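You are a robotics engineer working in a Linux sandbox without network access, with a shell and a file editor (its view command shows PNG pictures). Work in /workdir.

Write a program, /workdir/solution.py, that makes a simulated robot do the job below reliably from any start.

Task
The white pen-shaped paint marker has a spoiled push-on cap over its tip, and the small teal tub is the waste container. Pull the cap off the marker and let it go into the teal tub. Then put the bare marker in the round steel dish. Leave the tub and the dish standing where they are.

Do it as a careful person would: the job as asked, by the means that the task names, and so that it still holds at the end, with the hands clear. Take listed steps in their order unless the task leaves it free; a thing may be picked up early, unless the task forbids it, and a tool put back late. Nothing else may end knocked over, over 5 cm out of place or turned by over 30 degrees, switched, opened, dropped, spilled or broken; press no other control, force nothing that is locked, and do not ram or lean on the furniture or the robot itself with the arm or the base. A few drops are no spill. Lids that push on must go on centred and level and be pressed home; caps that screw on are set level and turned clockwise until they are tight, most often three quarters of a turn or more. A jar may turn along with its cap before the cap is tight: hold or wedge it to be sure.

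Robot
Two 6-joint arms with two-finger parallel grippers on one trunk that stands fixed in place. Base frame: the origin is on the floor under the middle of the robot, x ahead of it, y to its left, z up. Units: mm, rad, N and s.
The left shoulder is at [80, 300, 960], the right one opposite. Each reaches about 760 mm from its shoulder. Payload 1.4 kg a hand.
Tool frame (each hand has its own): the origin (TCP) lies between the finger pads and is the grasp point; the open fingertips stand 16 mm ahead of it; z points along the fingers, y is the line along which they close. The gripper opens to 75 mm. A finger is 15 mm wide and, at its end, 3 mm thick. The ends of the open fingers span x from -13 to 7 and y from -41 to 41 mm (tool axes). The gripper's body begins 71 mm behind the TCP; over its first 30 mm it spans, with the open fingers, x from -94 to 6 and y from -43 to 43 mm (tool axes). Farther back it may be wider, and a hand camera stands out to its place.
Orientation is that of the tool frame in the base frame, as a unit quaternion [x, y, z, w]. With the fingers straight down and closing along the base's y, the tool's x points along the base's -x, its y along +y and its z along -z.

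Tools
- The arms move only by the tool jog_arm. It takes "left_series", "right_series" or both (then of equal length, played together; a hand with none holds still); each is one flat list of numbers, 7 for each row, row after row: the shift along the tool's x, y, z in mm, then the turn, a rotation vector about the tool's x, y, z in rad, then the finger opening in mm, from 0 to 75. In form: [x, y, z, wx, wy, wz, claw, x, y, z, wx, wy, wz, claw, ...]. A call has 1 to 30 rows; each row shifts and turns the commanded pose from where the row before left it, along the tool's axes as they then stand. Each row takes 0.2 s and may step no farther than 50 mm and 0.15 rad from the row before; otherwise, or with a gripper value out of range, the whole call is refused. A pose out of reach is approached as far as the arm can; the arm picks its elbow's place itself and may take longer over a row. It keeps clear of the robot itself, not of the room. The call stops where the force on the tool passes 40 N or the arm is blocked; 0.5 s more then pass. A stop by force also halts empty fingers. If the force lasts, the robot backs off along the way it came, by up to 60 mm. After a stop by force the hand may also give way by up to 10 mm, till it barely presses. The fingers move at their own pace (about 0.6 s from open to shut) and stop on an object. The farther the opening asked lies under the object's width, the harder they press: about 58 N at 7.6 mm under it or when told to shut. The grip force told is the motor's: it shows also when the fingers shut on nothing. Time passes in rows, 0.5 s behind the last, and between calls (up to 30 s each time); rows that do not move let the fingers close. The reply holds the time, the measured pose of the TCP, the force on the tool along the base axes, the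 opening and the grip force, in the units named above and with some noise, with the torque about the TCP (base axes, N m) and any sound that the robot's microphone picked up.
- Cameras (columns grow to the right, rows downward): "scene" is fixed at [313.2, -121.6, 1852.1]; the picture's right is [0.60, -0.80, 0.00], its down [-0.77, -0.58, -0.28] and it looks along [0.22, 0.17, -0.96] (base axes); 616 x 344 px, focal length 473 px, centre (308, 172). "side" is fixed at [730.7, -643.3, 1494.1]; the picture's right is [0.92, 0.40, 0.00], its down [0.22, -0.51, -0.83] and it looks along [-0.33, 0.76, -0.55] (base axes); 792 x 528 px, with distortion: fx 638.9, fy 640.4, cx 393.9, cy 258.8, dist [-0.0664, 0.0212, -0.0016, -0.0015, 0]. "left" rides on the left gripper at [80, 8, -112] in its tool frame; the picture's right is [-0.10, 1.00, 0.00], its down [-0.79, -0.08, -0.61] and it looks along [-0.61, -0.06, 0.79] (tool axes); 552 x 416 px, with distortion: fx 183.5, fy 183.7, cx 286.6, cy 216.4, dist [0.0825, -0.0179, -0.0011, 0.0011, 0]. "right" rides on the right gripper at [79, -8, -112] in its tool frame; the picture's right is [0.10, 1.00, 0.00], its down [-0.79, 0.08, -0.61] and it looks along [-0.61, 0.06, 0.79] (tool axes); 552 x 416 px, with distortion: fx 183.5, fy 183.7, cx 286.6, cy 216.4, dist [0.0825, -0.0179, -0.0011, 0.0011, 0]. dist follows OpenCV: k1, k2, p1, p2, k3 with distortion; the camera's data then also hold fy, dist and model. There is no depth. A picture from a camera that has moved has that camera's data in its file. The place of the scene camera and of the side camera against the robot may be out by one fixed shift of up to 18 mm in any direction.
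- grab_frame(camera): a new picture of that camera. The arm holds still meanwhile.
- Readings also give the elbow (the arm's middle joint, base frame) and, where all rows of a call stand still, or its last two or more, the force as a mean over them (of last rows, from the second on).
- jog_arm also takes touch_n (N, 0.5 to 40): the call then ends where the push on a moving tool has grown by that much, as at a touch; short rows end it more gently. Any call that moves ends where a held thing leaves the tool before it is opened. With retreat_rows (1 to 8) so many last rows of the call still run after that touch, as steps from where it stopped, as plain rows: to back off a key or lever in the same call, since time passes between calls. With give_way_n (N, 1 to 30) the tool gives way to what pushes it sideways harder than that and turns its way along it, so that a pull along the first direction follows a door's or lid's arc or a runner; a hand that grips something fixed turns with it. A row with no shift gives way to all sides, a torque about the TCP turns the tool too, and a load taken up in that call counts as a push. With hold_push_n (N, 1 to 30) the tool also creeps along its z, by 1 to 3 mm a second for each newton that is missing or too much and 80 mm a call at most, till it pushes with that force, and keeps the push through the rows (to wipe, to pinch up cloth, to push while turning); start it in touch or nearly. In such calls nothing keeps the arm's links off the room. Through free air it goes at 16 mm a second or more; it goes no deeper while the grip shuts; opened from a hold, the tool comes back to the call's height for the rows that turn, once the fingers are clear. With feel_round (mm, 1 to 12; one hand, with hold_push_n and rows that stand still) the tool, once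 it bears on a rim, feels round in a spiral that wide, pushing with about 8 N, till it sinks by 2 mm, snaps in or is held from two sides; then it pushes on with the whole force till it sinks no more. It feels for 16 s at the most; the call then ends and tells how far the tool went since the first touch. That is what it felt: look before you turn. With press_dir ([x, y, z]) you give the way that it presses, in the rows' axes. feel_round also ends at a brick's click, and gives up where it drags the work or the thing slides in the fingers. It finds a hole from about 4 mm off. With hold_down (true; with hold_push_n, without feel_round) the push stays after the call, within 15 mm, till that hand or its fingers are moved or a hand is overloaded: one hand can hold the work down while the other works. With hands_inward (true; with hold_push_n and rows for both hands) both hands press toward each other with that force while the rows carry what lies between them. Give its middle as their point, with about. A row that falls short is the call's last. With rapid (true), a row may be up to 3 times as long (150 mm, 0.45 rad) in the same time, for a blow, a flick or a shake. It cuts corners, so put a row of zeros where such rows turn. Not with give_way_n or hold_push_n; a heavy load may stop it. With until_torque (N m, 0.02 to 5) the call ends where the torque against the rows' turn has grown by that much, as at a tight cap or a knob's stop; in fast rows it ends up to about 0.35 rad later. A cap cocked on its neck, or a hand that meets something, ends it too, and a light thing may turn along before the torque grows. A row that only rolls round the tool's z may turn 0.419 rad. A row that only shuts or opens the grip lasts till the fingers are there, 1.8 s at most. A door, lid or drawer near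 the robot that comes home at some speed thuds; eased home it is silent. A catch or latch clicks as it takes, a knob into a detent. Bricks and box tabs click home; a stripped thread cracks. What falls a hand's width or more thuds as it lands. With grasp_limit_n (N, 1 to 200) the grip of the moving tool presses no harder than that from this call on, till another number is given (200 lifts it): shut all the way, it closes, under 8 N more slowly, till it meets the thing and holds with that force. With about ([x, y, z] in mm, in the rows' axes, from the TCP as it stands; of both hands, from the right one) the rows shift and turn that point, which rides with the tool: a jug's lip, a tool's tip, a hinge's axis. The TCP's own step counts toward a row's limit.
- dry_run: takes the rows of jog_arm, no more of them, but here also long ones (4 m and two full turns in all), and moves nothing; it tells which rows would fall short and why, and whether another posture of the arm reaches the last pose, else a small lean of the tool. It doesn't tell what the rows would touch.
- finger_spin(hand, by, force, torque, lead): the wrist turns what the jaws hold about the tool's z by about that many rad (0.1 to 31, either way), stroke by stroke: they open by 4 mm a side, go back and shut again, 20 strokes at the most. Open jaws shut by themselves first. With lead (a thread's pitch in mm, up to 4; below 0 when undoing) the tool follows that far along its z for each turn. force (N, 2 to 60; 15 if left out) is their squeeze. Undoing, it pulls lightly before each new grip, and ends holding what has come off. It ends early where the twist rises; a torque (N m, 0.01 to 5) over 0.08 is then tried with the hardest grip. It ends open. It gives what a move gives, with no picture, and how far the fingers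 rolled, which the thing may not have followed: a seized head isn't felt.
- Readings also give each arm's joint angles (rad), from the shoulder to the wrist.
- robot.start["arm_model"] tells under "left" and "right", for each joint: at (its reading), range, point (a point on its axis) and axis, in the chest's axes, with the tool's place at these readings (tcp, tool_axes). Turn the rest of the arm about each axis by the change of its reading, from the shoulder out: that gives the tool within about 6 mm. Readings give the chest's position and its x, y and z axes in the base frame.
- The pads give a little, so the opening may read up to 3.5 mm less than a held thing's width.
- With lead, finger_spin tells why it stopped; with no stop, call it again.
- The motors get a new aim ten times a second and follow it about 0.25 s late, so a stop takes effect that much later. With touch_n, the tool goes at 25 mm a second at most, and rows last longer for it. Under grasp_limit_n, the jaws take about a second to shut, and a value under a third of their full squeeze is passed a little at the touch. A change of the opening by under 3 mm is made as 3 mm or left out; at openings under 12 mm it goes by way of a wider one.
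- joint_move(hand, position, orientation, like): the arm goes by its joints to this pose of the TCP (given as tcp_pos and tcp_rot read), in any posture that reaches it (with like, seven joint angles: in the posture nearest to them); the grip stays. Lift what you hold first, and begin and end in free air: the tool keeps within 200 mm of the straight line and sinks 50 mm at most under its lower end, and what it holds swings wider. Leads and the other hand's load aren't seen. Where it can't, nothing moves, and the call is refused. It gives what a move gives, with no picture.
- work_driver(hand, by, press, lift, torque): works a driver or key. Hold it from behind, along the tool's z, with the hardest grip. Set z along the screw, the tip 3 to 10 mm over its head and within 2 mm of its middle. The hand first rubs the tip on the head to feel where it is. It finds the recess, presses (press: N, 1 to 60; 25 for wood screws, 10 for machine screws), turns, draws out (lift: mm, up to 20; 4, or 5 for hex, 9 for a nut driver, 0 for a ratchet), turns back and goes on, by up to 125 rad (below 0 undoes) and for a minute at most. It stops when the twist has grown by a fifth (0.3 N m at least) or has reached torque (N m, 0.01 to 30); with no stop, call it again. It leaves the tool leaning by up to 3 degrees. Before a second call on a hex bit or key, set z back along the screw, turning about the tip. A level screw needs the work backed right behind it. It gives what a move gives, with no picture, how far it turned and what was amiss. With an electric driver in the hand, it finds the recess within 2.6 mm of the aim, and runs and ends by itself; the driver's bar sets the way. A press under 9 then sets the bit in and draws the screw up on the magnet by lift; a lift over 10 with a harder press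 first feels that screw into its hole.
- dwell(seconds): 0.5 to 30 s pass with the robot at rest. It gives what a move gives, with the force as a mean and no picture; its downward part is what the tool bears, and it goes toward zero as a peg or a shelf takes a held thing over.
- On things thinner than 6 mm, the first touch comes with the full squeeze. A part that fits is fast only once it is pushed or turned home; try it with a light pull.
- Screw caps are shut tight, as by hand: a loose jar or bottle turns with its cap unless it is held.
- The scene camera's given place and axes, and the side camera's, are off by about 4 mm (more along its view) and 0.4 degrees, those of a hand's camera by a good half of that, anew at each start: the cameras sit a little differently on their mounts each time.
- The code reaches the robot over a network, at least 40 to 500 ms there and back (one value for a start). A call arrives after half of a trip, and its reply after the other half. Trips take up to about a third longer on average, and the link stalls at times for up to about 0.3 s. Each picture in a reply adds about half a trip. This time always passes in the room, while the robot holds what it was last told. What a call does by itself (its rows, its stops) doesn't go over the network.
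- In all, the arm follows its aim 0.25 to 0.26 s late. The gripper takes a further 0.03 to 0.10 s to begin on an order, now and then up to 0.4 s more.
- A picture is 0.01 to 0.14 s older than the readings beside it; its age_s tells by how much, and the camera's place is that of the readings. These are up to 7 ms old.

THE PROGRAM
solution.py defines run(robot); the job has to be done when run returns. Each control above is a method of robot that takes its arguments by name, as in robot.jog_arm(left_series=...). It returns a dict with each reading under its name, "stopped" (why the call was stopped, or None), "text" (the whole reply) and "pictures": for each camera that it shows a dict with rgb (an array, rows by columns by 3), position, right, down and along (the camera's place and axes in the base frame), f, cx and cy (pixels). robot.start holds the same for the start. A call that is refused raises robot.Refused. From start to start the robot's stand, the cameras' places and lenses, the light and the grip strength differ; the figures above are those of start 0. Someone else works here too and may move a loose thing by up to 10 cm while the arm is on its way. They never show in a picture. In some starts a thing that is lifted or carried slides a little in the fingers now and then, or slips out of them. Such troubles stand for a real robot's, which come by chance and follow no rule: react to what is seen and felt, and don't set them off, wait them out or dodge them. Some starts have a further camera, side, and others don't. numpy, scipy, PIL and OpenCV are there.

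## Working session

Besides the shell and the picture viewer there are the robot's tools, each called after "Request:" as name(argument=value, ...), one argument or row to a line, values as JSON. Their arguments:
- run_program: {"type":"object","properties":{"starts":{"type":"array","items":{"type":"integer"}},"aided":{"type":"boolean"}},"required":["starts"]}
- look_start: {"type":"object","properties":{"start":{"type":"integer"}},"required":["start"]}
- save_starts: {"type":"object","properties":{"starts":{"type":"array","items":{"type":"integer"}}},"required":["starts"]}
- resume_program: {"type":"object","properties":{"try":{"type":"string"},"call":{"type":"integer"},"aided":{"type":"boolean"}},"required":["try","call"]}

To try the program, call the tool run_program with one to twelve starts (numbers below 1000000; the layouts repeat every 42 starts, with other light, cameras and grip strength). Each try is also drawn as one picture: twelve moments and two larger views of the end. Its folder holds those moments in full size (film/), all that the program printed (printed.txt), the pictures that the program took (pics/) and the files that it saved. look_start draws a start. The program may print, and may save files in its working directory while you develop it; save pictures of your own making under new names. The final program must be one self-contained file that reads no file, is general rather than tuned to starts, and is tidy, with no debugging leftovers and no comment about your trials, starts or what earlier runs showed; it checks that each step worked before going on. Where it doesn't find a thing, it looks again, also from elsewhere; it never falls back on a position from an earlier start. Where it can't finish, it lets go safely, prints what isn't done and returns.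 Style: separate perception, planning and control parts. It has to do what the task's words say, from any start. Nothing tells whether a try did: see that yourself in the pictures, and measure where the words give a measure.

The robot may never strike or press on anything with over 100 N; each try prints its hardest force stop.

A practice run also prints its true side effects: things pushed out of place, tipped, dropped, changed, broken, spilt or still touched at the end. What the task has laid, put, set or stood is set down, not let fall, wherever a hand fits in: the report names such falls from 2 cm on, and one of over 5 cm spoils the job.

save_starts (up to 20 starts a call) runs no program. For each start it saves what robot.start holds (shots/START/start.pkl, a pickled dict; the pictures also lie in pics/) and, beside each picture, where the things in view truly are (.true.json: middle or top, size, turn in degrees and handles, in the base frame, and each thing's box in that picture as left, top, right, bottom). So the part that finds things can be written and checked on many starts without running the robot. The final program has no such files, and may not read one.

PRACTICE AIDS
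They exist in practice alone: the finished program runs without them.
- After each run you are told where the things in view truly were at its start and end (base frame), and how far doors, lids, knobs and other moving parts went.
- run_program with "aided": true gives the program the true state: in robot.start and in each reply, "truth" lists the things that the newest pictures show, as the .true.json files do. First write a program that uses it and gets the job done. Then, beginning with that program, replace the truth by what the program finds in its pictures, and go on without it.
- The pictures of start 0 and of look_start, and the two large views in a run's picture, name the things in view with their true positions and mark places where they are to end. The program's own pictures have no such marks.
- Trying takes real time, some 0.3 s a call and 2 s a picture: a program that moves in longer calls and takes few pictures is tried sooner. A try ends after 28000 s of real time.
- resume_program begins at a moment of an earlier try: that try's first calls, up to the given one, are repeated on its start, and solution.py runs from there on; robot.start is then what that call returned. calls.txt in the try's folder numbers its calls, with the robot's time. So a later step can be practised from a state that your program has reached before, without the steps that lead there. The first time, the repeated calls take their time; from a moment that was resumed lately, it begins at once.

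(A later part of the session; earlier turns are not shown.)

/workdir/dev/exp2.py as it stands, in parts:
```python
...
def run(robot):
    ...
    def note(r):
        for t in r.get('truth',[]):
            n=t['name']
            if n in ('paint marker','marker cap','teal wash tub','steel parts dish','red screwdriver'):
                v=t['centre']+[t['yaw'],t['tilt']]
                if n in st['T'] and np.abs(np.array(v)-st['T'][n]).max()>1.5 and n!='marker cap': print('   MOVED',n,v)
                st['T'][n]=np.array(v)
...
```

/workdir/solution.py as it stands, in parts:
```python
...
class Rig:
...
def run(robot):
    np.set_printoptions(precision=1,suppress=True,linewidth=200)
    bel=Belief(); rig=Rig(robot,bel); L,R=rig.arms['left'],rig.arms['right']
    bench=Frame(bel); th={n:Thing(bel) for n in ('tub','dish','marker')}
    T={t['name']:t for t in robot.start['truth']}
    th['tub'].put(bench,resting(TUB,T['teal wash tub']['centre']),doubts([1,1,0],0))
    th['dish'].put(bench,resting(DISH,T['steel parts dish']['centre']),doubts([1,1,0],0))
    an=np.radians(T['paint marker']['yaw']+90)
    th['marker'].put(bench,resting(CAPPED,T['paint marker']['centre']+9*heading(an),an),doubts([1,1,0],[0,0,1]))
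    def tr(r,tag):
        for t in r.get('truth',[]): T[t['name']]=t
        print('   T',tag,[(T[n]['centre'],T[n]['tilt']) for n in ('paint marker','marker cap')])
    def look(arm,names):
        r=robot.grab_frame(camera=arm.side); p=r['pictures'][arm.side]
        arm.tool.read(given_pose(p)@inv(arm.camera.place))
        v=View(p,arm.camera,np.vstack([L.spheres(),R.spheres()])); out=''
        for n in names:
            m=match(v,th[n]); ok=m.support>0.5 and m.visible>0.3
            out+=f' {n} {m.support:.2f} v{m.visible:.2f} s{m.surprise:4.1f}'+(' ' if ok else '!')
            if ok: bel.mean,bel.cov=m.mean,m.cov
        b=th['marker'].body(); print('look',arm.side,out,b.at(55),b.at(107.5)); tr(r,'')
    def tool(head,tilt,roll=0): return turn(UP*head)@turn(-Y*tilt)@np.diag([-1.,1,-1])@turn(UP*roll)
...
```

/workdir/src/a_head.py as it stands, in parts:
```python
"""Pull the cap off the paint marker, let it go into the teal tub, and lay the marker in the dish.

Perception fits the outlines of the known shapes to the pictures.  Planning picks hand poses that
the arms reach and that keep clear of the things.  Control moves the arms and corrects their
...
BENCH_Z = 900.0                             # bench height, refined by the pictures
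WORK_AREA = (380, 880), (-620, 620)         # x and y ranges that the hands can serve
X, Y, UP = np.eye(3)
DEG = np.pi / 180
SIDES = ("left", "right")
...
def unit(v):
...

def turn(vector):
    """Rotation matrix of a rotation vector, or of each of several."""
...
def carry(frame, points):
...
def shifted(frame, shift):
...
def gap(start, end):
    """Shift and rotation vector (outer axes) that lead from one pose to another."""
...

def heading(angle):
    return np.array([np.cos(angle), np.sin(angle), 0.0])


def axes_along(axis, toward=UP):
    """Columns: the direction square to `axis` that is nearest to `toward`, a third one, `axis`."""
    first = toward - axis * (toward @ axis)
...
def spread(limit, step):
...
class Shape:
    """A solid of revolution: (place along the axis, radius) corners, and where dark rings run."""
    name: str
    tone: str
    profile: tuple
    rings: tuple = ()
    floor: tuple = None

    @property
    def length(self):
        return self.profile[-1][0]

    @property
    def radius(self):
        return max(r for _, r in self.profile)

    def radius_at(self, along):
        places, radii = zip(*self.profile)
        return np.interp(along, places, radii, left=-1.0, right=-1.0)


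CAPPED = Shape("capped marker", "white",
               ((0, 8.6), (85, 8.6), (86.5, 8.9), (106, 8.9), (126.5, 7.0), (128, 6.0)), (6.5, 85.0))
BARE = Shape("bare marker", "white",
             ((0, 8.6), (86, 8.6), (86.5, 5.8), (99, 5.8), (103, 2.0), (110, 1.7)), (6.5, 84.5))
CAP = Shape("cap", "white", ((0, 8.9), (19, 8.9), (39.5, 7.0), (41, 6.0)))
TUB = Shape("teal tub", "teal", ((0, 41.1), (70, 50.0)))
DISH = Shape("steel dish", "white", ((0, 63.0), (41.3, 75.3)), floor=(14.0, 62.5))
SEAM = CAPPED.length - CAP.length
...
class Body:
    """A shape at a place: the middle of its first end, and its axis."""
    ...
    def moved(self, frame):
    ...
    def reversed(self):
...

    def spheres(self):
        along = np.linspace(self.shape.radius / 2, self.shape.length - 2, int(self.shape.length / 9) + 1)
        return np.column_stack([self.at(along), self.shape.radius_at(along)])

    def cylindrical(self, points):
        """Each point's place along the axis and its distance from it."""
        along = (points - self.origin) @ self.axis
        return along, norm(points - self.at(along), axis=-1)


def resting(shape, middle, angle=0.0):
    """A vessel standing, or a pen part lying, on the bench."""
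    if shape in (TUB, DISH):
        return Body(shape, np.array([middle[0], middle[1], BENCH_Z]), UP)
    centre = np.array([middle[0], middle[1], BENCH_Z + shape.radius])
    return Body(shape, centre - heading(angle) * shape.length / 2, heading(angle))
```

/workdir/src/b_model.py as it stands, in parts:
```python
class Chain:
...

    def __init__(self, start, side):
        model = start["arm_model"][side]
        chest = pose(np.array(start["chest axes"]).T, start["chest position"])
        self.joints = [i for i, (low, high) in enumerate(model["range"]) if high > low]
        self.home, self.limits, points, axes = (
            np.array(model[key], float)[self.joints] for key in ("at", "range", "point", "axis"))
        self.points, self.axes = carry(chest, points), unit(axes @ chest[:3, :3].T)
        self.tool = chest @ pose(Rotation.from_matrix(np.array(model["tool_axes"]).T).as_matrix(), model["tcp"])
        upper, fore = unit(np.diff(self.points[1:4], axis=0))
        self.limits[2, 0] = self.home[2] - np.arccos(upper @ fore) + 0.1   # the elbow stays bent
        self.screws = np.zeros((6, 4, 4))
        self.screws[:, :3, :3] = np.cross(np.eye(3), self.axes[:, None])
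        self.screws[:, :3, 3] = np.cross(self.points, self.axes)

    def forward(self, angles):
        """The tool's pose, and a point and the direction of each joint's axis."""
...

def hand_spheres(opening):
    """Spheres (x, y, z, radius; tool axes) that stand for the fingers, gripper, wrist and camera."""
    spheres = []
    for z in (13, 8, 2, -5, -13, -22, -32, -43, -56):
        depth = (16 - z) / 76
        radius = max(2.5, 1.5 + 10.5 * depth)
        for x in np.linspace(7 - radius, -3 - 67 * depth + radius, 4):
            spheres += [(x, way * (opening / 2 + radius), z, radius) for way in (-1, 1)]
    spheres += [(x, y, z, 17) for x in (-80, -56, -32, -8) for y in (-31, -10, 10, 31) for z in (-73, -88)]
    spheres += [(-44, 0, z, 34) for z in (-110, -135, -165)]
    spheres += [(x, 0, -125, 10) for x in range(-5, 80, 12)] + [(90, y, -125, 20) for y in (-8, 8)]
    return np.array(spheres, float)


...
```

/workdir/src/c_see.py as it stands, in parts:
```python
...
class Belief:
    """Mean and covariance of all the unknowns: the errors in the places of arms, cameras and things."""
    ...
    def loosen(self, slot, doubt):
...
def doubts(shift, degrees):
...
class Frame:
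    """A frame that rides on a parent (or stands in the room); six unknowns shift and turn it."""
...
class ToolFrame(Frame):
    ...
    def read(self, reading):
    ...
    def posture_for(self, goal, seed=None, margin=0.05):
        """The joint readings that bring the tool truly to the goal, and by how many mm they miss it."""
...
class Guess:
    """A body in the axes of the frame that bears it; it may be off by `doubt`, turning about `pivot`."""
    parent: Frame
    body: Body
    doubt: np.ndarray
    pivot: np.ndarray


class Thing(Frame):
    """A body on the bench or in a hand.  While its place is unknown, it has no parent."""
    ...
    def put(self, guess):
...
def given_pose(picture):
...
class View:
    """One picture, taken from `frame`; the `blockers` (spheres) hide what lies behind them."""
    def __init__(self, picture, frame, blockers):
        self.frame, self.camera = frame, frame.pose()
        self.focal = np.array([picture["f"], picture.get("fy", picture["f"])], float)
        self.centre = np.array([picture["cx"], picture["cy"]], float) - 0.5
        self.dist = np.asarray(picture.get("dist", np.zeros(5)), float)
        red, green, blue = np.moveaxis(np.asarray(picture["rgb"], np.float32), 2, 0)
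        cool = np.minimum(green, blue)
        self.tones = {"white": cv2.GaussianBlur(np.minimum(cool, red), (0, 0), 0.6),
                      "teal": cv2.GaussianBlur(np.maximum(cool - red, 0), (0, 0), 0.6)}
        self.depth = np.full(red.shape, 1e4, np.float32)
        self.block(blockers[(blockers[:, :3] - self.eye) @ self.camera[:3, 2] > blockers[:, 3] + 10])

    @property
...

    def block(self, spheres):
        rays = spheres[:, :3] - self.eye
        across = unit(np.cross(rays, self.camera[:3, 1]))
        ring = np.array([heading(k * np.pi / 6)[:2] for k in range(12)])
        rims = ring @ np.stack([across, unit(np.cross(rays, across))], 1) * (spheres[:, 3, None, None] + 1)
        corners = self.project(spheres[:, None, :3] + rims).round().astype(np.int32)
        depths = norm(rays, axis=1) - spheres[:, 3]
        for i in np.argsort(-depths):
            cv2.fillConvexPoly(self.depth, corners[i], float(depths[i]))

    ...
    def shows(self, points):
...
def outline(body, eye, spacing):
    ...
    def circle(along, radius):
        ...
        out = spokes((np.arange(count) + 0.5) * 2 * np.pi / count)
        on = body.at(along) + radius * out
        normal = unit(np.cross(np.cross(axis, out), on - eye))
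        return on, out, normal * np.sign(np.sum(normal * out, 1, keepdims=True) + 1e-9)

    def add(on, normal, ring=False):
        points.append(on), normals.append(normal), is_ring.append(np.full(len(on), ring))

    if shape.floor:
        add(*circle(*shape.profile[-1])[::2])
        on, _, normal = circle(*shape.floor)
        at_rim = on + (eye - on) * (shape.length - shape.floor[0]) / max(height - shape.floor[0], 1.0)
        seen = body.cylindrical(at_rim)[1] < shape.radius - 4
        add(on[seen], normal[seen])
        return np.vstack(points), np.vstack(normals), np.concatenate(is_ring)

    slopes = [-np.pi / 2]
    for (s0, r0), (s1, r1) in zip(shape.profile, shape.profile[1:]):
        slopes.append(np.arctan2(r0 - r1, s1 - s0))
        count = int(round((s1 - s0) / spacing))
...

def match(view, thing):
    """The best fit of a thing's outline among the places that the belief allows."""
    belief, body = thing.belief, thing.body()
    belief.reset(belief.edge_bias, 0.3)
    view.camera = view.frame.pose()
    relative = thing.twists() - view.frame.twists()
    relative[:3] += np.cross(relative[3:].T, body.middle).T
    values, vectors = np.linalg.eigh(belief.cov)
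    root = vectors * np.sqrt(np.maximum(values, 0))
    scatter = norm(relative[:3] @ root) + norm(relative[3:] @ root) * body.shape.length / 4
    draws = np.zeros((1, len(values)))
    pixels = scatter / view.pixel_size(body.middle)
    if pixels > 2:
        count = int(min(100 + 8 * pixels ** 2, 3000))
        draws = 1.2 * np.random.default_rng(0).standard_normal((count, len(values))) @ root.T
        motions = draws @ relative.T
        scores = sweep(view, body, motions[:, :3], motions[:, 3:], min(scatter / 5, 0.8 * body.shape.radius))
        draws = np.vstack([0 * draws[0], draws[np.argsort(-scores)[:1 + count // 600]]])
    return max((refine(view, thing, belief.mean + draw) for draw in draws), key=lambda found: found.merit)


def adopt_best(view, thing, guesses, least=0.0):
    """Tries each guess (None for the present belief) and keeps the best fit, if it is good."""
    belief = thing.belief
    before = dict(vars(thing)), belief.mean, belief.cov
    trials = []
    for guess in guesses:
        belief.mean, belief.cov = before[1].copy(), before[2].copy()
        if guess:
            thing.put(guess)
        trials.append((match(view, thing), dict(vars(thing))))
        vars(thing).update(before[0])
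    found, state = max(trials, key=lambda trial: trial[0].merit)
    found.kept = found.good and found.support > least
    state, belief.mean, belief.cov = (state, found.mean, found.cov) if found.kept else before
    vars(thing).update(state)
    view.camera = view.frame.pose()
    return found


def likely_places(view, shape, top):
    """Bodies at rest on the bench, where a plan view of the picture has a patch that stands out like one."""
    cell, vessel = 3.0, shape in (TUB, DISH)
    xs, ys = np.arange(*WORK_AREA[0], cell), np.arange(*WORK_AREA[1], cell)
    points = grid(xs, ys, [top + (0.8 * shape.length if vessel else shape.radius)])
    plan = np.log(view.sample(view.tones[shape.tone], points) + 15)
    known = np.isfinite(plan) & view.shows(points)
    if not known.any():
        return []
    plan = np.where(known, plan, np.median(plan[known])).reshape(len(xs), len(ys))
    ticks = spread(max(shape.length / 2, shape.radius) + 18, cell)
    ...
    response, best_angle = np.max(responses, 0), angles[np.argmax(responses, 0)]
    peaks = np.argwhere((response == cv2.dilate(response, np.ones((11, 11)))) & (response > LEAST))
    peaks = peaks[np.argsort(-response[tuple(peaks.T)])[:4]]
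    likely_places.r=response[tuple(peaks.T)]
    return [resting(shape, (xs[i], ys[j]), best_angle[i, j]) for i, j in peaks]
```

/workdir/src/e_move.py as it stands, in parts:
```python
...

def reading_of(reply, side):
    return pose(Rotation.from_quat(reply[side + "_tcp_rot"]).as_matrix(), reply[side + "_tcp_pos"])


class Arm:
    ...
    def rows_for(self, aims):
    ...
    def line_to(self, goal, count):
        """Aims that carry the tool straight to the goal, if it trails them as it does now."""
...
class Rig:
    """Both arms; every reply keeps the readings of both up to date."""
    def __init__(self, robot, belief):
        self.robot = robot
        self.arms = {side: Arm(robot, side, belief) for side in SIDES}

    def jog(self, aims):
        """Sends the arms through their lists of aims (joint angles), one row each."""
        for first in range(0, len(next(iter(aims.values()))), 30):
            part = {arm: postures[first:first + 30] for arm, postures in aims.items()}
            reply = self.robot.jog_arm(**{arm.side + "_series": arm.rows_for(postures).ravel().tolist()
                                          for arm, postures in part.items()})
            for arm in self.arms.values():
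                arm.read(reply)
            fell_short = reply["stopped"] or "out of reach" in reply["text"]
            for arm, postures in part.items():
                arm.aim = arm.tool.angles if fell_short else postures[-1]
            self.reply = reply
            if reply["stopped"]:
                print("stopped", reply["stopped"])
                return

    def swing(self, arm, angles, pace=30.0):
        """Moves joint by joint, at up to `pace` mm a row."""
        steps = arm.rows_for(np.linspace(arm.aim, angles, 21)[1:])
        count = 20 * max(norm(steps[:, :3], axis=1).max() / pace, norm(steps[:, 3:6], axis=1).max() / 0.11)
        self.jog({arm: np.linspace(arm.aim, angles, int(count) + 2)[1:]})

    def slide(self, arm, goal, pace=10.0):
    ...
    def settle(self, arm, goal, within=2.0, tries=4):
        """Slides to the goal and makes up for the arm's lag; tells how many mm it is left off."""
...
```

```bash
cd /workdir; python - <<'E'
s=open('src/a_head.py').read()
a=s.index('    def spheres(self):'); b=s.index('    def cylindrical')
s=s[:a]+'''    def frame(self, toward=UP):
        return pose(axes_along(self.axis, toward), self.origin)

    def spheres(self):
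        """Spheres (x, y, z, radius) that stand for a pen part, or for a vessel's wall."""
        along = np.linspace(4, self.shape.length - 4, int(self.shape.length / 7))
        radii = self.shape.radius_at(along)
        if not self.shape.floor_height:
            return np.column_stack([self.at(along), radii])
        spokes = heading(np.linspace(0, 2 * np.pi, int(self.shape.radius))) @ axes_along(self.axis).T
        centres = (self.at(along)[:, None] + (radii[:, None, None] - 2) * spokes).reshape(-1, 3)
        return np.column_stack([centres, np.full(len(centres), 4)])

'''+s[b:]
s=s.replace('''def heading(angle):
    return np.array([np.cos(angle), np.sin(angle), 0.0])''','''def heading(angle):
    return np.stack([np.cos(angle), np.sin(angle), np.zeros_like(angle)], -1)


def about(axis, angles):
    return turn(np.multiply.outer(angles, axis))''')
s=s.replace("    floor: tuple = None\n","    floor_height: float = 0.0       # of a vessel\n")
s=s.replace('((0, 41.1), (70, 50.0)))','((0, 41.1), (70, 50.0)), floor_height=4.0)').replace('((0, 63.0), (41.3, 75.3)), floor=(14.0, 62.5))','((0, 58.0), (14, 62.5), (41.3, 75.3)), floor_height=14.0)')
s=s.replace("if shape in (TUB, DISH):","if shape.floor_height:")
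open('src/a_head.py','w').write(s)

s=open('src/c_see.py').read()
s=s.replace("    if shape.floor:\n","    if shape is DISH:   # its mirroring outside can't be told from the bench: only rim and floor count\n")
s=s.replace("circle(*shape.floor)","circle(*shape.profile[1])").replace("shape.floor[0]","shape.floor_height")
s=s.replace("(response > LEAST)","(response > (0.35 if vessel else 0.65))").replace("    likely_places.r=response[tuple(peaks.T)]\n","")
s=s.replace("cell, vessel = 3.0, shape in (TUB, DISH)","cell, vessel = 3.0, shape.floor_height > 0")
s=s.replace("    pivot: np.ndarray\n","    pivot: np.ndarray\n    sighted: bool = False   # it was read off the picture at hand, so only its surroundings need searching\n")
s=s.replace("def match(view, thing):","def match(view, thing, sighted=False):")
s=s.replace('''    values, vectors = np.linalg.eigh(belief.cov)
''','''    cov = belief.cov
    if sighted:
        cov = np.zeros_like(cov)
        cov[thing.slot, thing.slot] = np.minimum(belief.cov[thing.slot, thing.slot], doubts(7, 4) ** 2)
    values, vectors = np.linalg.eigh(cov)
''')
s=s.replace("trials.append((match(view, thing), dict","trials.append((match(view, thing, guess and guess.sighted), dict")
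s=s.replace("        self.block(blockers[(blockers[:, :3] - self.eye) @ self.camera[:3, 2] > blockers[:, 3] + 10])\n","        self.block(blockers)\n")
s=s.replace("    def block(self, spheres):\n","    def block(self, spheres):\n        spheres = spheres[(spheres[:, :3] - self.eye) @ self.camera[:3, 2] > spheres[:, 3] + 10]\n")
s=s.replace('''        for i in np.argsort(-depths):
            cv2.fillConvexPoly(self.depth, corners[i], float(depths[i]))''','''        layer = np.full_like(self.depth, np.inf)
        for i in np.argsort(-depths):
            cv2.fillConvexPoly(layer, corners[i], float(depths[i]))
        self.depth = np.minimum(self.depth, layer)''')
s=s.replace("ring = np.array([heading(k * np.pi / 6)[:2] for k in range(12)])","ring = heading(np.arange(12) * np.pi / 6)[:, :2]")
s+='''

class World:
    """What is believed about the bench and the things, and how a picture changes that."""

    def __init__(self):
        self.belief = Belief()
        self.bench = Frame(self.belief, doubt=doubts([0, 0, 8], 0))
        self.tub, self.dish, self.marker, self.cap = (Thing(self.belief, shape) for shape in (TUB, DISH, CAPPED, CAP))
        self.vessels, self.loose = [self.tub, self.dish], [self.marker]

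    @property
    def top(self):
        return BENCH_Z + self.bench.pose()[2, 3]

    def observe(self, view, close):
        """Checks each thing against the picture and returns those that it shows.

        Held things are only followed in `close` pictures, those of the hands' cameras.
        """
        seen = [vessel for vessel in self.vessels if self.follow(view, vessel)]
        for vessel in self.vessels:
            if vessel.parent:
                view.block(vessel.body().spheres())
        for thing in self.loose:
            if isinstance(thing.parent, ToolFrame):
                seen += [thing] if close and self.follow_in_hand(view, thing) else []
            elif self.follow(view, thing):
                seen.append(thing)
        return seen

    def follow(self, view, thing):
        if thing.parent:
            found = adopt_best(view, thing, [None])
            if found.kept or found.visible < 0.5:
                return found.kept
        return self.seek(view, thing)

    def seek(self, view, thing):
        """Searches the whole work area for a thing that rests on the bench."""
        bodies = likely_places(view, thing.shape, self.top)
        if thing in self.loose:
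            bodies += [body.reversed() for body in bodies]
        return bool(bodies) and adopt_best(view, thing, [self.sighted(body) for body in bodies], least=0.7).kept

    def sighted(self, body):
        turning = 0 if body.shape.floor_height else 30
        return Guess(self.bench, body, doubts([100, 100, 0], [0, 0, turning]), body.middle, sighted=True)

    def tell_ends(self, view, thing):
        """Decides from a close picture which way round a pen part lies."""
        body = thing.body(self.bench)
        return adopt_best(view, thing, [self.sighted(body), self.sighted(body.reversed())]).kept

    def follow_in_hand(self, view, thing):
        """A held thing may have slid, or swung about the line between the finger pads."""
        self.belief.loosen(thing.slot, doubts([1.5, 0, 1.5], [0, 2, 0]))
        found = adopt_best(view, thing, [None], least=0.8)
        if found.kept:
            return True
        body, pivot = thing.body(thing.parent), thing.place[:3, 3]
        swings = [pose(rotation, pivot - rotation @ pivot) for rotation in about(Y, spread(75, 15) * DEG)]
        return adopt_best(view, thing, [None] + [Guess(thing.parent, body.moved(swing), doubts([6, 1, 6], [1, 8, 1]), pivot)
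                                                 for swing in swings]).kept

    def attach(self, thing, tool, body):
        """The fingers have shut on `body` (base frame) and so centred it between them."""
        body = body.moved(inv(tool.pose()))
        grip = body.at(body.cylindrical(PAD)[0]) * [1, 0, 1]
        axis = unit(body.axis * [1, 0, 1])
        body = Body(body.shape, grip - axis * body.cylindrical(PAD)[0], axis)
        thing.put(Guess(tool, body, doubts([2.5, 0.7, 2.5], [1, 3, 1]), grip))
'''
open('src/c_see.py','w').write(s)
s=open('src/b_model.py').read()
s=s.replace('''def hand_spheres(opening):''','''PAD = np.array([0.0, 0.0, 8.0])     # tool axes: where a pen part picked off a top lies between the fingers
FINGER_SPHERES = 72


def hand_spheres(opening):''')
open('src/b_model.py','w').write(s)
E
cat > src/d_plan.py <<'E'


# ======================================================================================
# Planning
# ======================================================================================

UNFIT = 100.0       # the cost of a pose that is out of reach or too near to something
OPEN, EASED = 44.0, 30.0    # finger openings for taking a thing and for letting it go


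def nearest_gap(first, second):
    """The least distance between two sets of spheres."""
    a, b = first[..., :3].astype(np.float32), second[..., :3].astype(np.float32)
    squares = np.sum(a * a, -1)[..., :, None] + np.sum(b * b, -1)[..., None, :] - 2 * a @ np.swapaxes(b, -1, -2)
    return np.min(np.sqrt(np.abs(squares)) - first[..., :, None, 3] - second[..., None, :, 3], (-1, -2))


def carried(frames, spheres):
    centres = carry(frames, spheres[:, :3])
    return np.concatenate([centres, np.broadcast_to(spheres[:, 3:], centres.shape[:-1] + (1,))], -1)


@dataclass
class Room:
    """What an arm has to keep clear of."""
    top: float
    back: float             # beyond this x stands clutter that is not measured
    vessels: list
    others: np.ndarray      # spheres: the other arm and its load

    def over_top(self, spheres):
        return np.min(spheres[..., 2] - spheres[..., 3], -1) - self.top

    def off_things(self, spheres):
        gaps = [self.back - spheres[..., 0]]
        for vessel in self.vessels:
            along, off = vessel.cylindrical(spheres[..., :3])
            (low, inner), (high, outer) = vessel.shape.profile[-2:]
            wall = np.array([high - low, outer - inner])
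            place = np.stack([along - low, off - inner], -1)
            gaps.append(norm(place - np.minimum(place @ wall / (wall @ wall), 1)[..., None] * wall, axis=-1))
        return np.min(np.min(gaps, 0) - spheres[..., 3], -1)

    def clearance(self, spheres):
        return np.min([self.over_top(spheres), self.off_things(spheres), nearest_gap(spheres, self.others)], 0)


def crowding(clearance, least, wanted):
    return 6 * np.maximum(1 - clearance / wanted, 0) ** 2 + UNFIT * (clearance < least)


def reach(arm, goals):
    """Postures for the goals, and a cost for missing them or coming near to the joints' ends."""
    angles, miss = arm.tool.posture_for(goals, arm.chain.ready)
    slack = np.minimum(angles - arm.chain.limits[:, 0], arm.chain.limits[:, 1] - angles)
    return angles, 40 * np.sum(np.maximum(0.3 - slack, 0) ** 2, -1) + miss + UNFIT * (miss > 1)


def grip_poses(frames, along, roll, lean, flip, point):
    """Tool poses that close across the z axis of `frames`, with the tool's `point` on it at `along`.

    The hand comes from the frames' x, rolled about the axis; `lean` turns the fingers toward the
    axis' far end; the camera is on the side of its near end unless `flip` is positive.
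    """
    upright = np.array([[0, 0, -1], [0, -1, 0], [-1, 0, 0]], float)
    rotation = about(UP, roll) @ upright @ about(Y, -lean) @ about(UP, np.pi * (flip > 0))
    return frames @ pose(rotation, np.outer(along, UP)) @ pose(position=-point)


def held_frame(thing):
    """A held thing's frame in the tool's axes, with x toward the bulk of the hand."""
    body = thing.body(thing.parent)
    across = np.cross(body.axis, Y)
    return body.frame(across * np.sign(across @ [-0.5, 0, -1]))


def lying_frames(points, yaw, pitch, roll):
    """Frames whose z points along `yaw` and `pitch`; x points up, rolled about z."""
    return pose(about(UP, yaw) @ about(Y, np.pi / 2 - pitch) @ about(UP, roll + np.pi), points)


class Plan:
    """A family of tool poses that serve one step, and the cheapest among them.

    The choice is kept as numbers relative to the things, so the pose follows what is seen later.
    """
    way_in = (0.5, 0.7)     # the hand comes from behind its fingers and from above, in these shares

    def __init__(self, arm, room, bounds):
        self.arm, self.room = arm, room
        low, high = np.array(bounds, float).T
        random = np.random.default_rng(0)
        choices = random.uniform(low, high, (250 * len(low), len(low)))
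        for scatter in 0.15 * 0.62 ** np.arange(6):
            costs = self.costs(*choices.T)
            best = choices[np.argsort(costs)[:25]]
            children = np.repeat(best, 16, 0) + scatter * (high - low) * random.standard_normal((400, len(low)))
            choices = np.vstack([best, np.clip(children, low, high)])
        self.choice, self.cost = best[0], costs.min()

    @property
    def possible(self):
        return self.cost < UNFIT

    def backed(self, poses, distance):
        return shifted(poses, distance * (self.way_in[1] * UP - self.way_in[0] * poses[..., :3, 2]))

    def pose(self, distance=0.0):
        """The chosen pose, or the one so far before it on the way in."""
        return self.backed(self.poses(*self.choice[:, None])[0], distance)

    def poses(self, *choice):
        raise NotImplementedError

    def costs(self, *choice):
        raise NotImplementedError


class Pick(Plan):
    """Takes a pen part off the bench, between the places `stretch` along it and best at `balance`."""

    def __init__(self, arm, room, thing, stretch, balance):
        self.thing, self.balance = thing, balance
        super().__init__(arm, room, [stretch, (-40 * DEG, 40 * DEG), (-55 * DEG, 55 * DEG), (-1, 1)])

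    def poses(self, along, roll, lean, flip):
        return grip_poses(self.thing.body().frame(), along, roll, lean, flip, PAD)

    def costs(self, along, roll, lean, flip):
        poses = self.poses(along, roll, lean, flip)
        angles, cost = reach(self.arm, poses)
        spheres = self.arm.spheres(angles, OPEN)
        cost += reach(self.arm, self.backed(poses, 50))[1] / 2
        cost += crowding(self.room.over_top(spheres[:, FINGER_SPHERES:]), 5, 25)
        cost += crowding(self.room.off_things(spheres), 3, 25) + crowding(nearest_gap(spheres, self.room.others), 15, 40)
        return cost + np.abs(along - self.balance) / 12 + np.abs(roll) / (4 * DEG) + np.abs(np.abs(lean) - 44 * DEG) / (12 * DEG)


class Meet(Plan):
    """Holds a pen part out so that `arm` can take it at `along`, and both hands can then draw apart."""
    way_in = (1.0, 0.0)
    POINT = np.array([-3.0, 0.0, 0.0])

    def __init__(self, arm, room, holder, thing, along):
        self.holder, self.thing, self.along = holder, thing, along
        self.outward = np.sign(along - thing.body(holder.tool).cylindrical(PAD)[0])
        across = self.outward * np.sign(arm.chain.points[0, 1]) * np.pi / 2
        leans = np.sort(-self.outward * np.array([10, 50]) * DEG)
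        super().__init__(arm, room, [(room.back - 330, room.back - 120), (-160, 160), (room.top + 80, room.top + 220),
                                     (across - 1, across + 1), (-0.8, 0.8), (-1.9, 1.9), (-1.6, 1.6), leans, (-1, 1)])

    def frames(self, x, y, z, yaw, pitch, roll):
        return lying_frames(np.column_stack([x, y, z]), yaw, pitch, roll) @ pose(position=-self.along * UP)

    def holder_pose(self):
        return self.frames(*self.choice[:6, None])[0] @ inv(held_frame(self.thing))

    def poses(self, *choice, frames=None):
        frames = self.holder.pose() @ held_frame(self.thing) if frames is None else frames
        return grip_poses(frames, np.full(len(choice[0]), self.along), *choice[6:], self.POINT)

    def costs(self, *choice):
        frames = self.frames(*choice[:6])
        giving, taking = frames @ inv(held_frame(self.thing)), self.poses(*choice, frames=frames)
        apart = 45 * self.outward * frames[:, :3, 2]
        cost, hands = 0.0, []
        for arm, poses, way, opening in ((self.holder, giving, -1, 17), (self.arm, taking, 1, OPEN)):
            for goal in (shifted(poses, way * apart), poses):
                angles, strain = reach(arm, goal)
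                spheres = arm.spheres(angles, opening)
                cost += strain / 2 + UNFIT * (strain > UNFIT)
                cost += crowding(np.minimum(self.room.over_top(spheres), self.room.off_things(spheres)), 15, 45)
            hands.append(spheres)
        pen = carried(giving, self.thing.body(self.holder.tool).spheres())
        cost += crowding(np.minimum(self.room.over_top(pen), self.room.off_things(pen)), 25, 60)
        cost += crowding(nearest_gap(hands[0], hands[1][:, FINGER_SPHERES:]), 10, 40)
        cost += crowding(nearest_gap(hands[0], hands[1][:, :FINGER_SPHERES]), 3, 15)
        cost += crowding(nearest_gap(pen, hands[1][:, FINGER_SPHERES:]), 8, 20)
        sight = unit(pen[:, len(pen[0]) // 2, :3] - (self.backed(taking, 40) @ self.arm.camera.place)[:, :3, 3])
        cost += 6 * np.sum(sight * frames[:, :3, 2], 1) ** 2 + 4 * (1 + sight[:, 2])
        middle = pen[..., :3].mean(1)
        return cost + (middle[:, 2] - self.room.top) / 30 + (self.room.back - middle[:, 0]) / 30


class Drop(Plan):
    """Holds the cap low over the middle of the tub, with the fingers so that it falls clear of them."""
    way_in = (0.5, 0.8)

    def __init__(self, arm, room, tub, cap_in_hand):
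        self.tub, self.cap_in_hand = tub, cap_in_hand
        toward = tub.body().origin - arm.chain.points[0]
        toward = np.arctan2(toward[1], toward[0])
        super().__init__(arm, room, [(-22, 22), (-22, 22), (40, 160), (toward - 0.9, toward + 0.9), (0, 95 * DEG), (-2, 2)])

    def poses(self, x, y, z, yaw, tilt, roll):
        rotation = about(UP, yaw) @ about(Y, np.pi - tilt) @ about(UP, roll)
        return pose(rotation, self.tub.body().origin + np.column_stack([x, y, z]) - rotation @ self.cap_in_hand().middle)

    def costs(self, x, y, z, *turns):
        poses = self.poses(x, y, z, *turns)
        angles, cost = reach(self.arm, poses)
        spheres = np.concatenate([self.arm.spheres(angles, OPEN), carried(poses, self.cap_in_hand().spheres())], 1)
        slant = np.abs(poses[:, 2, 1])
        cost += crowding(self.room.clearance(spheres), 10, 30) + 8 * slant ** 2 + UNFIT * (slant > 0.8)
        return cost + z / 15 + np.hypot(x, y) ** 2 / 100 + UNFIT * (np.hypot(x, y) > 22)


class Lay(Plan):
    """Brings the marker down to the dish's floor, as low as the opened fingers allow."""
    way_in = (0.25, 1.0)

    def __init__(self, arm, room, dish, thing):
        self.dish, self.thing = dish, thing
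        super().__init__(arm, room, [(-np.pi, np.pi), (-0.9, 0.9), (-1.0, 1.0), (-8, 8), (-15, 15)])

    def poses(self, yaw, pitch, roll, ahead, aside):
        floor = self.dish.body().at(DISH.floor_height)
        places = floor + ahead[:, None] * heading(yaw) + aside[:, None] * heading(yaw + np.pi / 2)
        poses = lying_frames(places, yaw, pitch, roll) @ pose(position=-UP * BARE.length / 2) @ inv(held_frame(self.thing))
        low = carried(poses, np.vstack([hand_spheres(EASED)[:FINGER_SPHERES], self.thing.body(self.arm.tool).spheres()]))
        return shifted(poses, np.outer(floor[2] - np.min(low[..., 2] - low[..., 3], 1), UP))

    def falls(self, poses):
        middle = carry(poses, self.thing.body(self.arm.tool).middle)
        return middle[..., 2] - self.dish.body().at(DISH.floor_height + BARE.radius)[2]

    def costs(self, yaw, pitch, roll, ahead, aside):
        poses = self.poses(yaw, pitch, roll, ahead, aside)
        angles, cost = reach(self.arm, poses)
        spheres = self.arm.spheres(angles, EASED)
        cost += reach(self.arm, self.backed(poses, 40))[1] / 2
        cost += crowding(self.room.over_top(spheres[:, FINGER_SPHERES:]), 6, 25)
        cost += crowding(self.room.off_things(spheres), 5, 25) + crowding(nearest_gap(spheres, self.room.others), 15, 40)
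        falls = self.falls(poses)
        return cost + falls / 3 + UNFIT * (falls > 35) + (ahead / 5) ** 2 + (aside / 10) ** 2


class Wait(Plan):
    """Keeps a held thing low over the bench, out on the arm's own side."""

    def __init__(self, arm, room, thing, place):
        self.thing, self.place = thing, place
        super().__init__(arm, room, [(-60, 60), (-60, 60), (0, 120), (-0.8, 0.8), (0, 80 * DEG), (-0.8, 0.8)])

    def poses(self, x, y, z, yaw, tilt, roll):
        rotation = about(UP, yaw) @ about(Y, np.pi - tilt) @ about(UP, roll)
        return pose(rotation, self.place + np.column_stack([x, y, z]) - rotation @ self.thing.body(self.arm.tool).middle)

    def costs(self, x, y, z, yaw, tilt, roll):
        poses = self.poses(x, y, z, yaw, tilt, roll)
        angles, cost = reach(self.arm, poses)
        spheres = np.concatenate([self.arm.spheres(angles, 17), carried(poses, self.thing.body(self.arm.tool).spheres())], 1)
        return cost + crowding(self.room.clearance(spheres), 30, 60) + (np.hypot(x, y) + z) / 30 + yaw ** 2 + roll ** 2


def park_pose(arm):
    """Raised in front of the shoulder, short of the bench and out of the fixed cameras' way."""
    return pose(about(Y, np.pi - 30 * DEG), arm.chain.points[0] * [1, 1.05, 0] + [320, 0, BENCH_Z + 160])


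def route(arm, room, goal, load):
    """Postures that lead to the goal clear of everything, by way of raised ones if need be; else None."""
    start, end = arm.tool.angles, arm.tool.posture_for(goal, arm.chain.ready)[0]

    def clearances(angles):
        spheres = arm.spheres(angles, max(arm.width, arm.opening))
        return room.clearance(np.concatenate([spheres, carried(arm.tool.pose(angles), load)], 1))

    def raised(angles, height):
        frame = arm.tool.pose(angles)
        inward = unit((arm.chain.points[0] - frame[:3, 3]) * [1, 1, 0])
        return arm.tool.posture_for(shifted(frame, height * (UP + 0.5 * inward)), angles)[0]

    wanted = min(35.0, clearances(np.array([start, end])).min() - 3)
    ways = [[end]] + [[raised(start, first), raised(end, last), end]
                      for first, last in ((50, 0), (0, 50), (50, 50), (110, 50), (50, 110), (110, 110), (180, 180))]
    scores = [min(wanted, clearances(np.vstack([np.linspace(a, b, 15) for a, b in zip([start] + way, way)])).min())
              for way in ways]
    return ways[int(np.argmax(scores))] if max(scores) >= min(wanted, 5) else None
E
python - <<'E'
s=open('/workdir/src/b_model.py').read()
s=s.replace("        self.screws = np.zeros((6, 4, 4))","        self.ready = self.home + [0, 0.15, -0.5, -0.5, 0, 0]                # reaching forward\n        self.screws = np.zeros((6, 4, 4))")
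open('/workdir/src/b_model.py','w').write(s)
s=open('/workdir/src/e_move.py').read()
s=s.replace('''def reading_of(''','''class Setback(Exception):
    """A step did not go as planned."""


def reading_of(''')
s=s.replace('''            self.reply = reply
            if reply["stopped"]:
                print("stopped", reply["stopped"])
                return
''','''            self.popped |= "pop" in reply["text"]
            if reply["stopped"]:
                raise Setback(f"a move was stopped: {reply['stopped']}")
''')
s=s.replace('''        self.arms = {side: Arm(robot, side, belief) for side in SIDES}
''','''        self.arms = {side: Arm(robot, side, belief) for side in SIDES}
        self.fixed = {name: Frame(belief, None, given_pose(picture), doubts(10, 0.4))
                      for name, picture in robot.start["pictures"].items() if name not in SIDES}
        self.popped = False

    def view(self, camera, picture=None):
        picture = picture or self.robot.grab_frame(camera=camera)["pictures"][camera]
        arm = self.arms.get(camera)
        if arm:
            arm.tool.read(given_pose(picture) @ inv(arm.camera.place))
        blockers = np.vstack([each.spheres() for each in self.arms.values()])
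        return View(picture, arm.camera if arm else self.fixed[camera], blockers)
''')
s=s.replace('''    def swing(self, arm, angles, pace=30.0):
        """Moves joint by joint, at up to `pace` mm a row."""
        steps = arm.rows_for(np.linspace(arm.aim, angles, 21)[1:])
        count = 20 * max(norm(steps[:, :3], axis=1).max() / pace, norm(steps[:, 3:6], axis=1).max() / 0.11)
        self.jog({arm: np.linspace(arm.aim, angles, int(count) + 2)[1:]})
''','''    def swing(self, arm, postures, pace=30.0):
        """Moves joint by joint through the postures, at up to `pace` mm a row."""
        aims = []
        for start, end in zip([arm.aim] + postures, postures):
            poses = arm.chain.forward(np.linspace(start, end, 21))[0]
            steps = norm(gap(poses[:-1], poses[1:]).reshape(-1, 2, 3), axis=2) / [pace, 0.11]
            aims.append(np.linspace(start, end, int(20 * steps.max()) + 2)[1:])
        self.jog({arm: np.vstack(aims)})
''')
open('/workdir/src/e_move.py','w').write(s)
E
cat > src/f_job.py <<'E'


# ======================================================================================
# The job
# ======================================================================================

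class Job:
    def __init__(self, robot):
        self.world = World()
        self.rig = Rig(robot, self.world.belief)
        self.arms = list(self.rig.arms.values())
        self.start_pictures = robot.start["pictures"]
        self.back = WORK_AREA[0][1]
        self.cap_in_tub = self.marker_in_dish = False

    # ---- what is where

    def holder(self, thing):
        return next((arm for arm in self.arms if thing.parent is arm.tool), None)

    def load(self, arm):
        return next((thing for thing in self.world.loose if thing.parent is arm.tool), None)

    def other(self, arm):
        return self.arms[arm is self.arms[0]]

    def load_spheres(self, arm):
        return self.load(arm).body(arm.tool).spheres() if self.load(arm) else np.zeros((0, 4))

    def room(self, arm):
        other = self.other(arm)
        others = np.vstack([other.spheres(), carried(other.pose(), self.load_spheres(other))])
        return Room(self.world.top, self.back, [vessel.body() for vessel in self.world.vessels], others)

    def look(self, camera, *needed):
        self.view = self.rig.view(camera)
        seen = self.world.observe(self.view, close=camera in SIDES)
        for thing in needed:
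            if thing not in seen:
                raise Setback(f"the {camera} camera does not show the {thing.shape.name} where it should be")
        return seen

    def check_grip(self, arm, thing):
        if not 11 < arm.width < 22:
            raise Setback(f"the {arm.side} hand does not hold the {thing.shape.name}")

    # ---- moving

    def travel(self, arm, goal):
        postures = route(arm, self.room(arm), goal, self.load_spheres(arm))
        if postures is None:
            raise Setback(f"the {arm.side} arm has no free way")
        self.rig.swing(arm, postures)
        if self.load(arm):
            self.check_grip(arm, self.load(arm))

    def stand_by(self, arm):
        """Takes an arm out of the way: an empty hand is parked, a thing is kept low over the bench."""
        thing = self.load(arm)
        if thing:
            side = np.sign(arm.chain.points[0, 1])
            outer = max(side * vessel.body().origin[1] + vessel.shape.radius for vessel in self.world.vessels)
            plan = Wait(arm, self.room(arm), thing, np.array([self.back - 150, side * (outer + 170), self.world.top + 50]))
        self.travel(arm, plan.pose() if thing and plan.possible else park_pose(arm))

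    def close_in(self, plan, distances, *needed):
        """Goes in by stages; at each, a picture corrects where the hand and its target are."""
        for distance in distances:
            self.rig.settle(plan.arm, plan.pose(distance), within=2 + distance / 15)
            before = plan.pose()
            self.look(plan.arm.side, *needed)
            if norm(gap(before, plan.pose())[:3]) > 12 + distance / 4:
                raise Setback("the target has moved")

    # ---- the steps

    def begin(self):
        for camera in self.rig.fixed:
            self.world.observe(self.rig.view(camera, self.start_pictures[camera]), close=False)
        for arm in self.arms:
            arm.opening = OPEN
            self.rig.swing(arm, [arm.tool.posture_for(park_pose(arm))[0]])
        for camera in SIDES:
            self.look(camera)
        things = self.world.vessels + self.world.loose
        self.back = max(thing.body().middle[0] for thing in things) + 140

    def plan_pick(self, thing):
        stretches = {CAPPED: [((22, 58), 52), ((96, 110), 96)], BARE: [((22, 70), 46)], CAP: [((10, 24), 17)]}[thing.shape]
        plans = [Pick(arm, self.room(arm), thing, *stretch) for arm in self.arms if not self.load(arm) for stretch in stretches]
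        plan = min(plans, key=lambda each: each.cost + 3 * (each.balance > SEAM))
        if not plan.possible:
            raise Setback(f"no hand can take the {thing.shape.name} where it lies")
        return plan

    def pick(self, thing):
        plan = self.plan_pick(thing)
        arm = plan.arm
        self.travel(arm, plan.pose(130))
        before = thing.body()
        self.look("scene")
        self.look(arm.side, thing)
        self.world.tell_ends(self.view, thing)
        if norm(thing.body().origin - before.origin) > 15:
            return
        self.close_in(plan, (50, 14), thing)
        self.rig.settle(arm, plan.pose(), within=3, tries=2)
        self.rig.slide(arm, shifted(plan.pose(), -8 * UP))
        self.rig.grip(arm, 0)
        self.check_grip(arm, thing)
        self.world.attach(thing, arm.tool, thing.body())
        self.rig.slide(arm, plan.backed(arm.pose(), 75))
        self.check_grip(arm, thing)
        self.look(arm.side, thing)

    def take(self, thing, along):
        """The free hand grips the thing that the other one holds."""
        holder = self.holder(thing)
        taker = self.other(holder)
        plan = Meet(taker, self.room(taker), holder, thing, along)
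        if not plan.possible:
            raise Setback("the hands can't meet")
        self.travel(holder, plan.holder_pose())
        self.look(holder.side)
        self.travel(taker, plan.pose(120))
        self.look(taker.side, thing)
        self.close_in(plan, (45, 15), thing)
        self.rig.settle(taker, plan.pose())
        self.rig.grip(taker, 0)
        self.check_grip(taker, thing)
        return holder, taker

    def uncap(self):
        marker, cap = self.world.marker, self.world.cap
        on_barrel = marker.body(marker.parent).cylindrical(PAD)[0] < SEAM
        hands = self.take(marker, 104 if on_barrel else 46)
        barrel_hand, cap_hand = hands if on_barrel else hands[::-1]
        whole = marker.body()
        before = inv(barrel_hand.pose()) @ whole.frame(), inv(cap_hand.pose()) @ whole.frame()
        for _ in range(14):
            self.rig.jog({arm: arm.line_to(shifted(arm.pose(), way * 8 * whole.axis), 2)
                          for arm, way in ((barrel_hand, -1), (cap_hand, 1))})
            self.check_grip(barrel_hand, marker)
            self.check_grip(cap_hand, cap)
            barrel, top = (arm.pose() @ frame for arm, frame in zip((barrel_hand, cap_hand), before))
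            if gap(barrel, top)[:3] @ whole.axis > 50:
                break
        else:
            raise Setback("the cap does not come off")
        self.world.attach(marker, barrel_hand.tool, Body(BARE, barrel[:3, 3], barrel[:3, 2]))
        self.world.attach(cap, cap_hand.tool, Body(CAP, carry(top, SEAM * UP), top[:3, 2]))
        self.world.loose.append(cap)
        self.look(hands[1].side, marker, cap)

    def bin_cap(self):
        tub, cap = self.world.tub, self.world.cap
        arm = self.holder(cap)
        self.stand_by(self.other(arm))
        self.look("scene")
        plan = Drop(arm, self.room(arm), tub, lambda: cap.body(arm.tool))
        if not plan.possible:
            raise Setback("the tub is out of reach")
        self.travel(arm, plan.pose(70))
        self.look(arm.side, tub)
        self.close_in(plan, (25,), tub)
        self.rig.settle(arm, plan.pose(), within=4)
        self.check_grip(arm, cap)
        self.rig.grip(arm, OPEN)
        self.world.loose.remove(cap)
        self.rig.slide(arm, plan.backed(arm.pose(), 70), pace=15)
        self.stand_by(arm)
        self.cap_in_tub = True

    def lay_marker(self):
        dish, marker = self.world.dish, self.world.marker
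        arm = self.holder(marker)
        self.look("scene")
        self.look(arm.side)
        plan = Lay(arm, self.room(arm), dish, marker)
        if not plan.possible:
            raise Setback("the dish is out of reach")
        self.travel(arm, plan.pose(90))
        self.look(arm.side, dish)
        self.close_in(plan, (40, 12), dish)
        self.rig.settle(arm, plan.pose(1), within=2.5, tries=3)
        self.check_grip(arm, marker)
        self.rig.grip(arm, EASED)
        self.world.loose.remove(marker)
        self.rig.slide(arm, plan.backed(arm.pose(), 70))
        self.look(arm.side)
        self.stand_by(arm)
        for camera in [*self.rig.fixed, *SIDES]:
            self.look(camera)
        self.marker_in_dish = True

    def step(self):
        marker, cap = self.world.marker, self.world.cap
        if marker.shape is CAPPED:
            return self.uncap() if self.holder(marker) else self.pick(marker)
        if not self.cap_in_tub:
            return self.bin_cap() if self.holder(cap) else self.pick(cap)
        return self.lay_marker() if self.holder(marker) else self.pick(marker)

    def do(self):
        self.begin()
        for _ in range(8):
            if self.marker_in_dish:
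                return print("Done: the cap is in the tub and the marker in the dish.")
            try:
                self.step()
            except Setback as reason:
                print("Setback:", reason)
                for camera in [*self.rig.fixed, *SIDES]:
                    self.rig.view(camera)
                return


def run(robot):
    Job(robot).do()
E
cat > dev/logger.py <<'E'


class _Logged:
    def __init__(self, robot):
        self._r = robot; self.start = robot.start; self.Refused = robot.Refused
        self.log = [('start', {}, self._slim(robot.start))]; self.T = {}; self.note(robot.start); self.t = 0
    def note(self, r):
        for t in r.get('truth', []):
            n = t['name']
            if n in ('paint marker', 'marker cap', 'teal wash tub', 'steel parts dish', 'red screwdriver'):
                if n in self.T and n[0] in 'tsr' and np.abs(np.subtract(t['centre'], self.T[n])).max() > 1.5: print('  MOVED', n, self.T[n], t['centre'])
                self.T[n] = t['centre']
    def _slim(self, r):
        r = dict(r)
        if 'pictures' in r:
            r['pictures'] = {c: dict(p) for c, p in r['pictures'].items()}
        return r
    def __getattr__(self, name):
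        f = getattr(self._r, name)
        def call(**k):
            r = f(**k); self.log.append((name, k, self._slim(r))); self.note(r); self.t = r.get('t', self.t)
            if name != 'grab_frame':
                x = [l for l in r['text'].splitlines() if not l.startswith(('t:', 'left_', 'right_', 'chest', 'left joints', 'right joints'))]
                if x: print('  TEXT', len(self.log) - 1, x)
            return r
        return call

_run = run
def run(robot):
    import pickle, contextlib, io, time
    np.set_printoptions(precision=0, suppress=True, linewidth=200)
    out = io.StringIO(); G = globals(); line = []
    with contextlib.redirect_stdout(out): L = _Logged(robot)
    def wrap(owner, name, after=None, before=None):
        f = owner[name] if isinstance(owner, dict) else getattr(owner, name)
        def g(*a, **k):
            if before: before(*a, **k)
            r = f(*a, **k)
            if after: after(r, *a, **k)
            return r
        owner.__setitem__(name, g) if isinstance(owner, dict) else setattr(owner, name, g)
    short = {'teal tub': 'tub', 'steel dish': 'dish', 'capped marker': 'mk', 'bare marker': 'bare', 'cap': 'cap'}
    wrap(G, 'adopt_best', lambda m, v, t, gs, least=0: line.append('%s%s %.2f/%.1f/%.0f%s' % (short[t.shape.name], '*' * (len(gs) > 1), m.support, m.visible, m.surprise, '' if m.kept else '!')))
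    wrap(Rig, 'view', before=lambda s, c, p=None: G.__setitem__('_cam', c))
    def seen(r, w, v, close):
        s = ''
        for t, n, at in ((w.marker, 'paint marker', 55), (w.cap, 'marker cap', 20.5)):
            if t in w.loose and t.parent:
                b = t.body(); s += ' %s' % b.at(at)
                if n in L.T: s += 'e%s' % (b.at(at) - L.T[n])
                if isinstance(t.parent, ToolFrame):
                    h = t.body(t.parent); s += 'h%.0f@%.0f' % (np.degrees(np.arctan2(h.axis[2], -h.axis[0])), h.cylindrical(PAD)[0])
        print(' %d %s: %s%s' % (len(L.log) - 1, G['_cam'][:2], ', '.join(line), s)); line.clear()
    wrap(World, 'observe', seen)
    wrap(Plan, '__init__', lambda r, p, *a: p.possible and print('PLAN', type(p).__name__, p.arm.side, '%.1f' % p.cost, ' '.join('%.2f' % x if abs(x) < 4 else '%.0f' % x for x in p.choice)))
    for n in ('pick', 'uncap', 'bin_cap', 'lay_marker'):
        wrap(Job, n, before=lambda *a, n=n, **k: print('STEP', n, 'call', len(L.log) - 1, 't', L.t))
    wrap(Rig, 'grip', lambda r, rig, arm, w: print('  grip', arm.side, w, arm.width, arm.pose()[:3, 3]))
    try:
        with contextlib.redirect_stdout(out):
            _run(L)
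    finally:
        for _, _, r in L.log:
            for p in r.get('pictures', {}).values():
                if 'rgb' in p: p['png'] = cv2.imencode('.png', p.pop('rgb'))[1].tobytes()
        pickle.dump(L.log, open('log.pkl', 'wb'))
        open('out.txt', 'w').write(out.getvalue())
        print(' | '.join(l[:110] for l in out.getvalue().splitlines() if l.startswith(('Setback', 'Done', 'Not', '  MOVED'))))
E
cat > mk.sh <<'E'
#!/bin/sh
cd /workdir; if [ "$1" = final ]; then cat src/*.py > solution.py; else cat src/*.py dev/logger.py > solution.py; fi; python -m py_compile solution.py && rm -rf __pycache__
E
chmod +x mk.sh; ./mk.sh
```

```text
(no output)
```

Request:
run_program(
  starts=[16],
  aided=true,
)

```text
start 16: the program ran to its end; ended at 37 s after 23 calls; force stops 0; side effects: paint marker is still touched; picture: runs/011_start16/film.png
truly, at the start (base frame, mm): paint marker middle [665.0, -153.0, 909.0], turned -88.0 degrees; steel parts dish middle [610.0, 110.0, 921.0], turned -90.0 degrees; red screwdriver middle [640.0, -300.0, 906.0], turned -90.0 degrees; marker cap middle [717.0, -151.0, 909.0], turned -88.0 degrees; teal wash tub middle [670.0, -50.0, 935.0], turned -90.0 degrees
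truly, at the end (base frame, mm): paint marker middle [640.0, -161.0, 958.0], turned -91.0 degrees; steel parts dish middle [610.0, 110.0, 921.0], turned -90.0 degrees; marker cap middle [693.0, -160.0, 955.0], turned -91.0 degrees; teal wash tub middle [670.0, -50.0, 935.0], turned -90.0 degrees; red screwdriver middle [640.0, -300.0, 906.0], turned -90.0 degrees; empty grease tub middle [872.0, -74.0, 974.0], turned -30.0 degrees; empty grease tub middle [872.0, -74.0, 965.0], turned -60.0 degrees; empty grease tub middle [872.0, -74.0, 956.0], turned -90.0 degrees; small ring spanner middle [944.0, -18.0, 903.0], turned 82.0 degrees; fuse set box middle [865.0, 40.0, 715.0], turned -93.0 degrees; counting scale tare button middle [834.0, -505.0, 919.0], slid to -0.0 (shut 0.0, open 2.0); rubber grommet middle [962.0, 77.0, 924.0], turned -91.0 degrees; counting scale middle [920.0, -450.0, 909.0], turned -90.0 degrees; white packing bag middle [1050.0, -95.0, 1016.0]; inner tube carton middle [1065.0, -125.0, 958.0], turned -90.0 degrees; gasket pouch middle [1031.0, 29.0, 984.0]
truly, parts that move: counting scale tare button slides from 0 (shut) to 2 (open) mm: -0 at the start, -0 to -0 on the way, -0 at the end
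Setback: the hands can't meet
```

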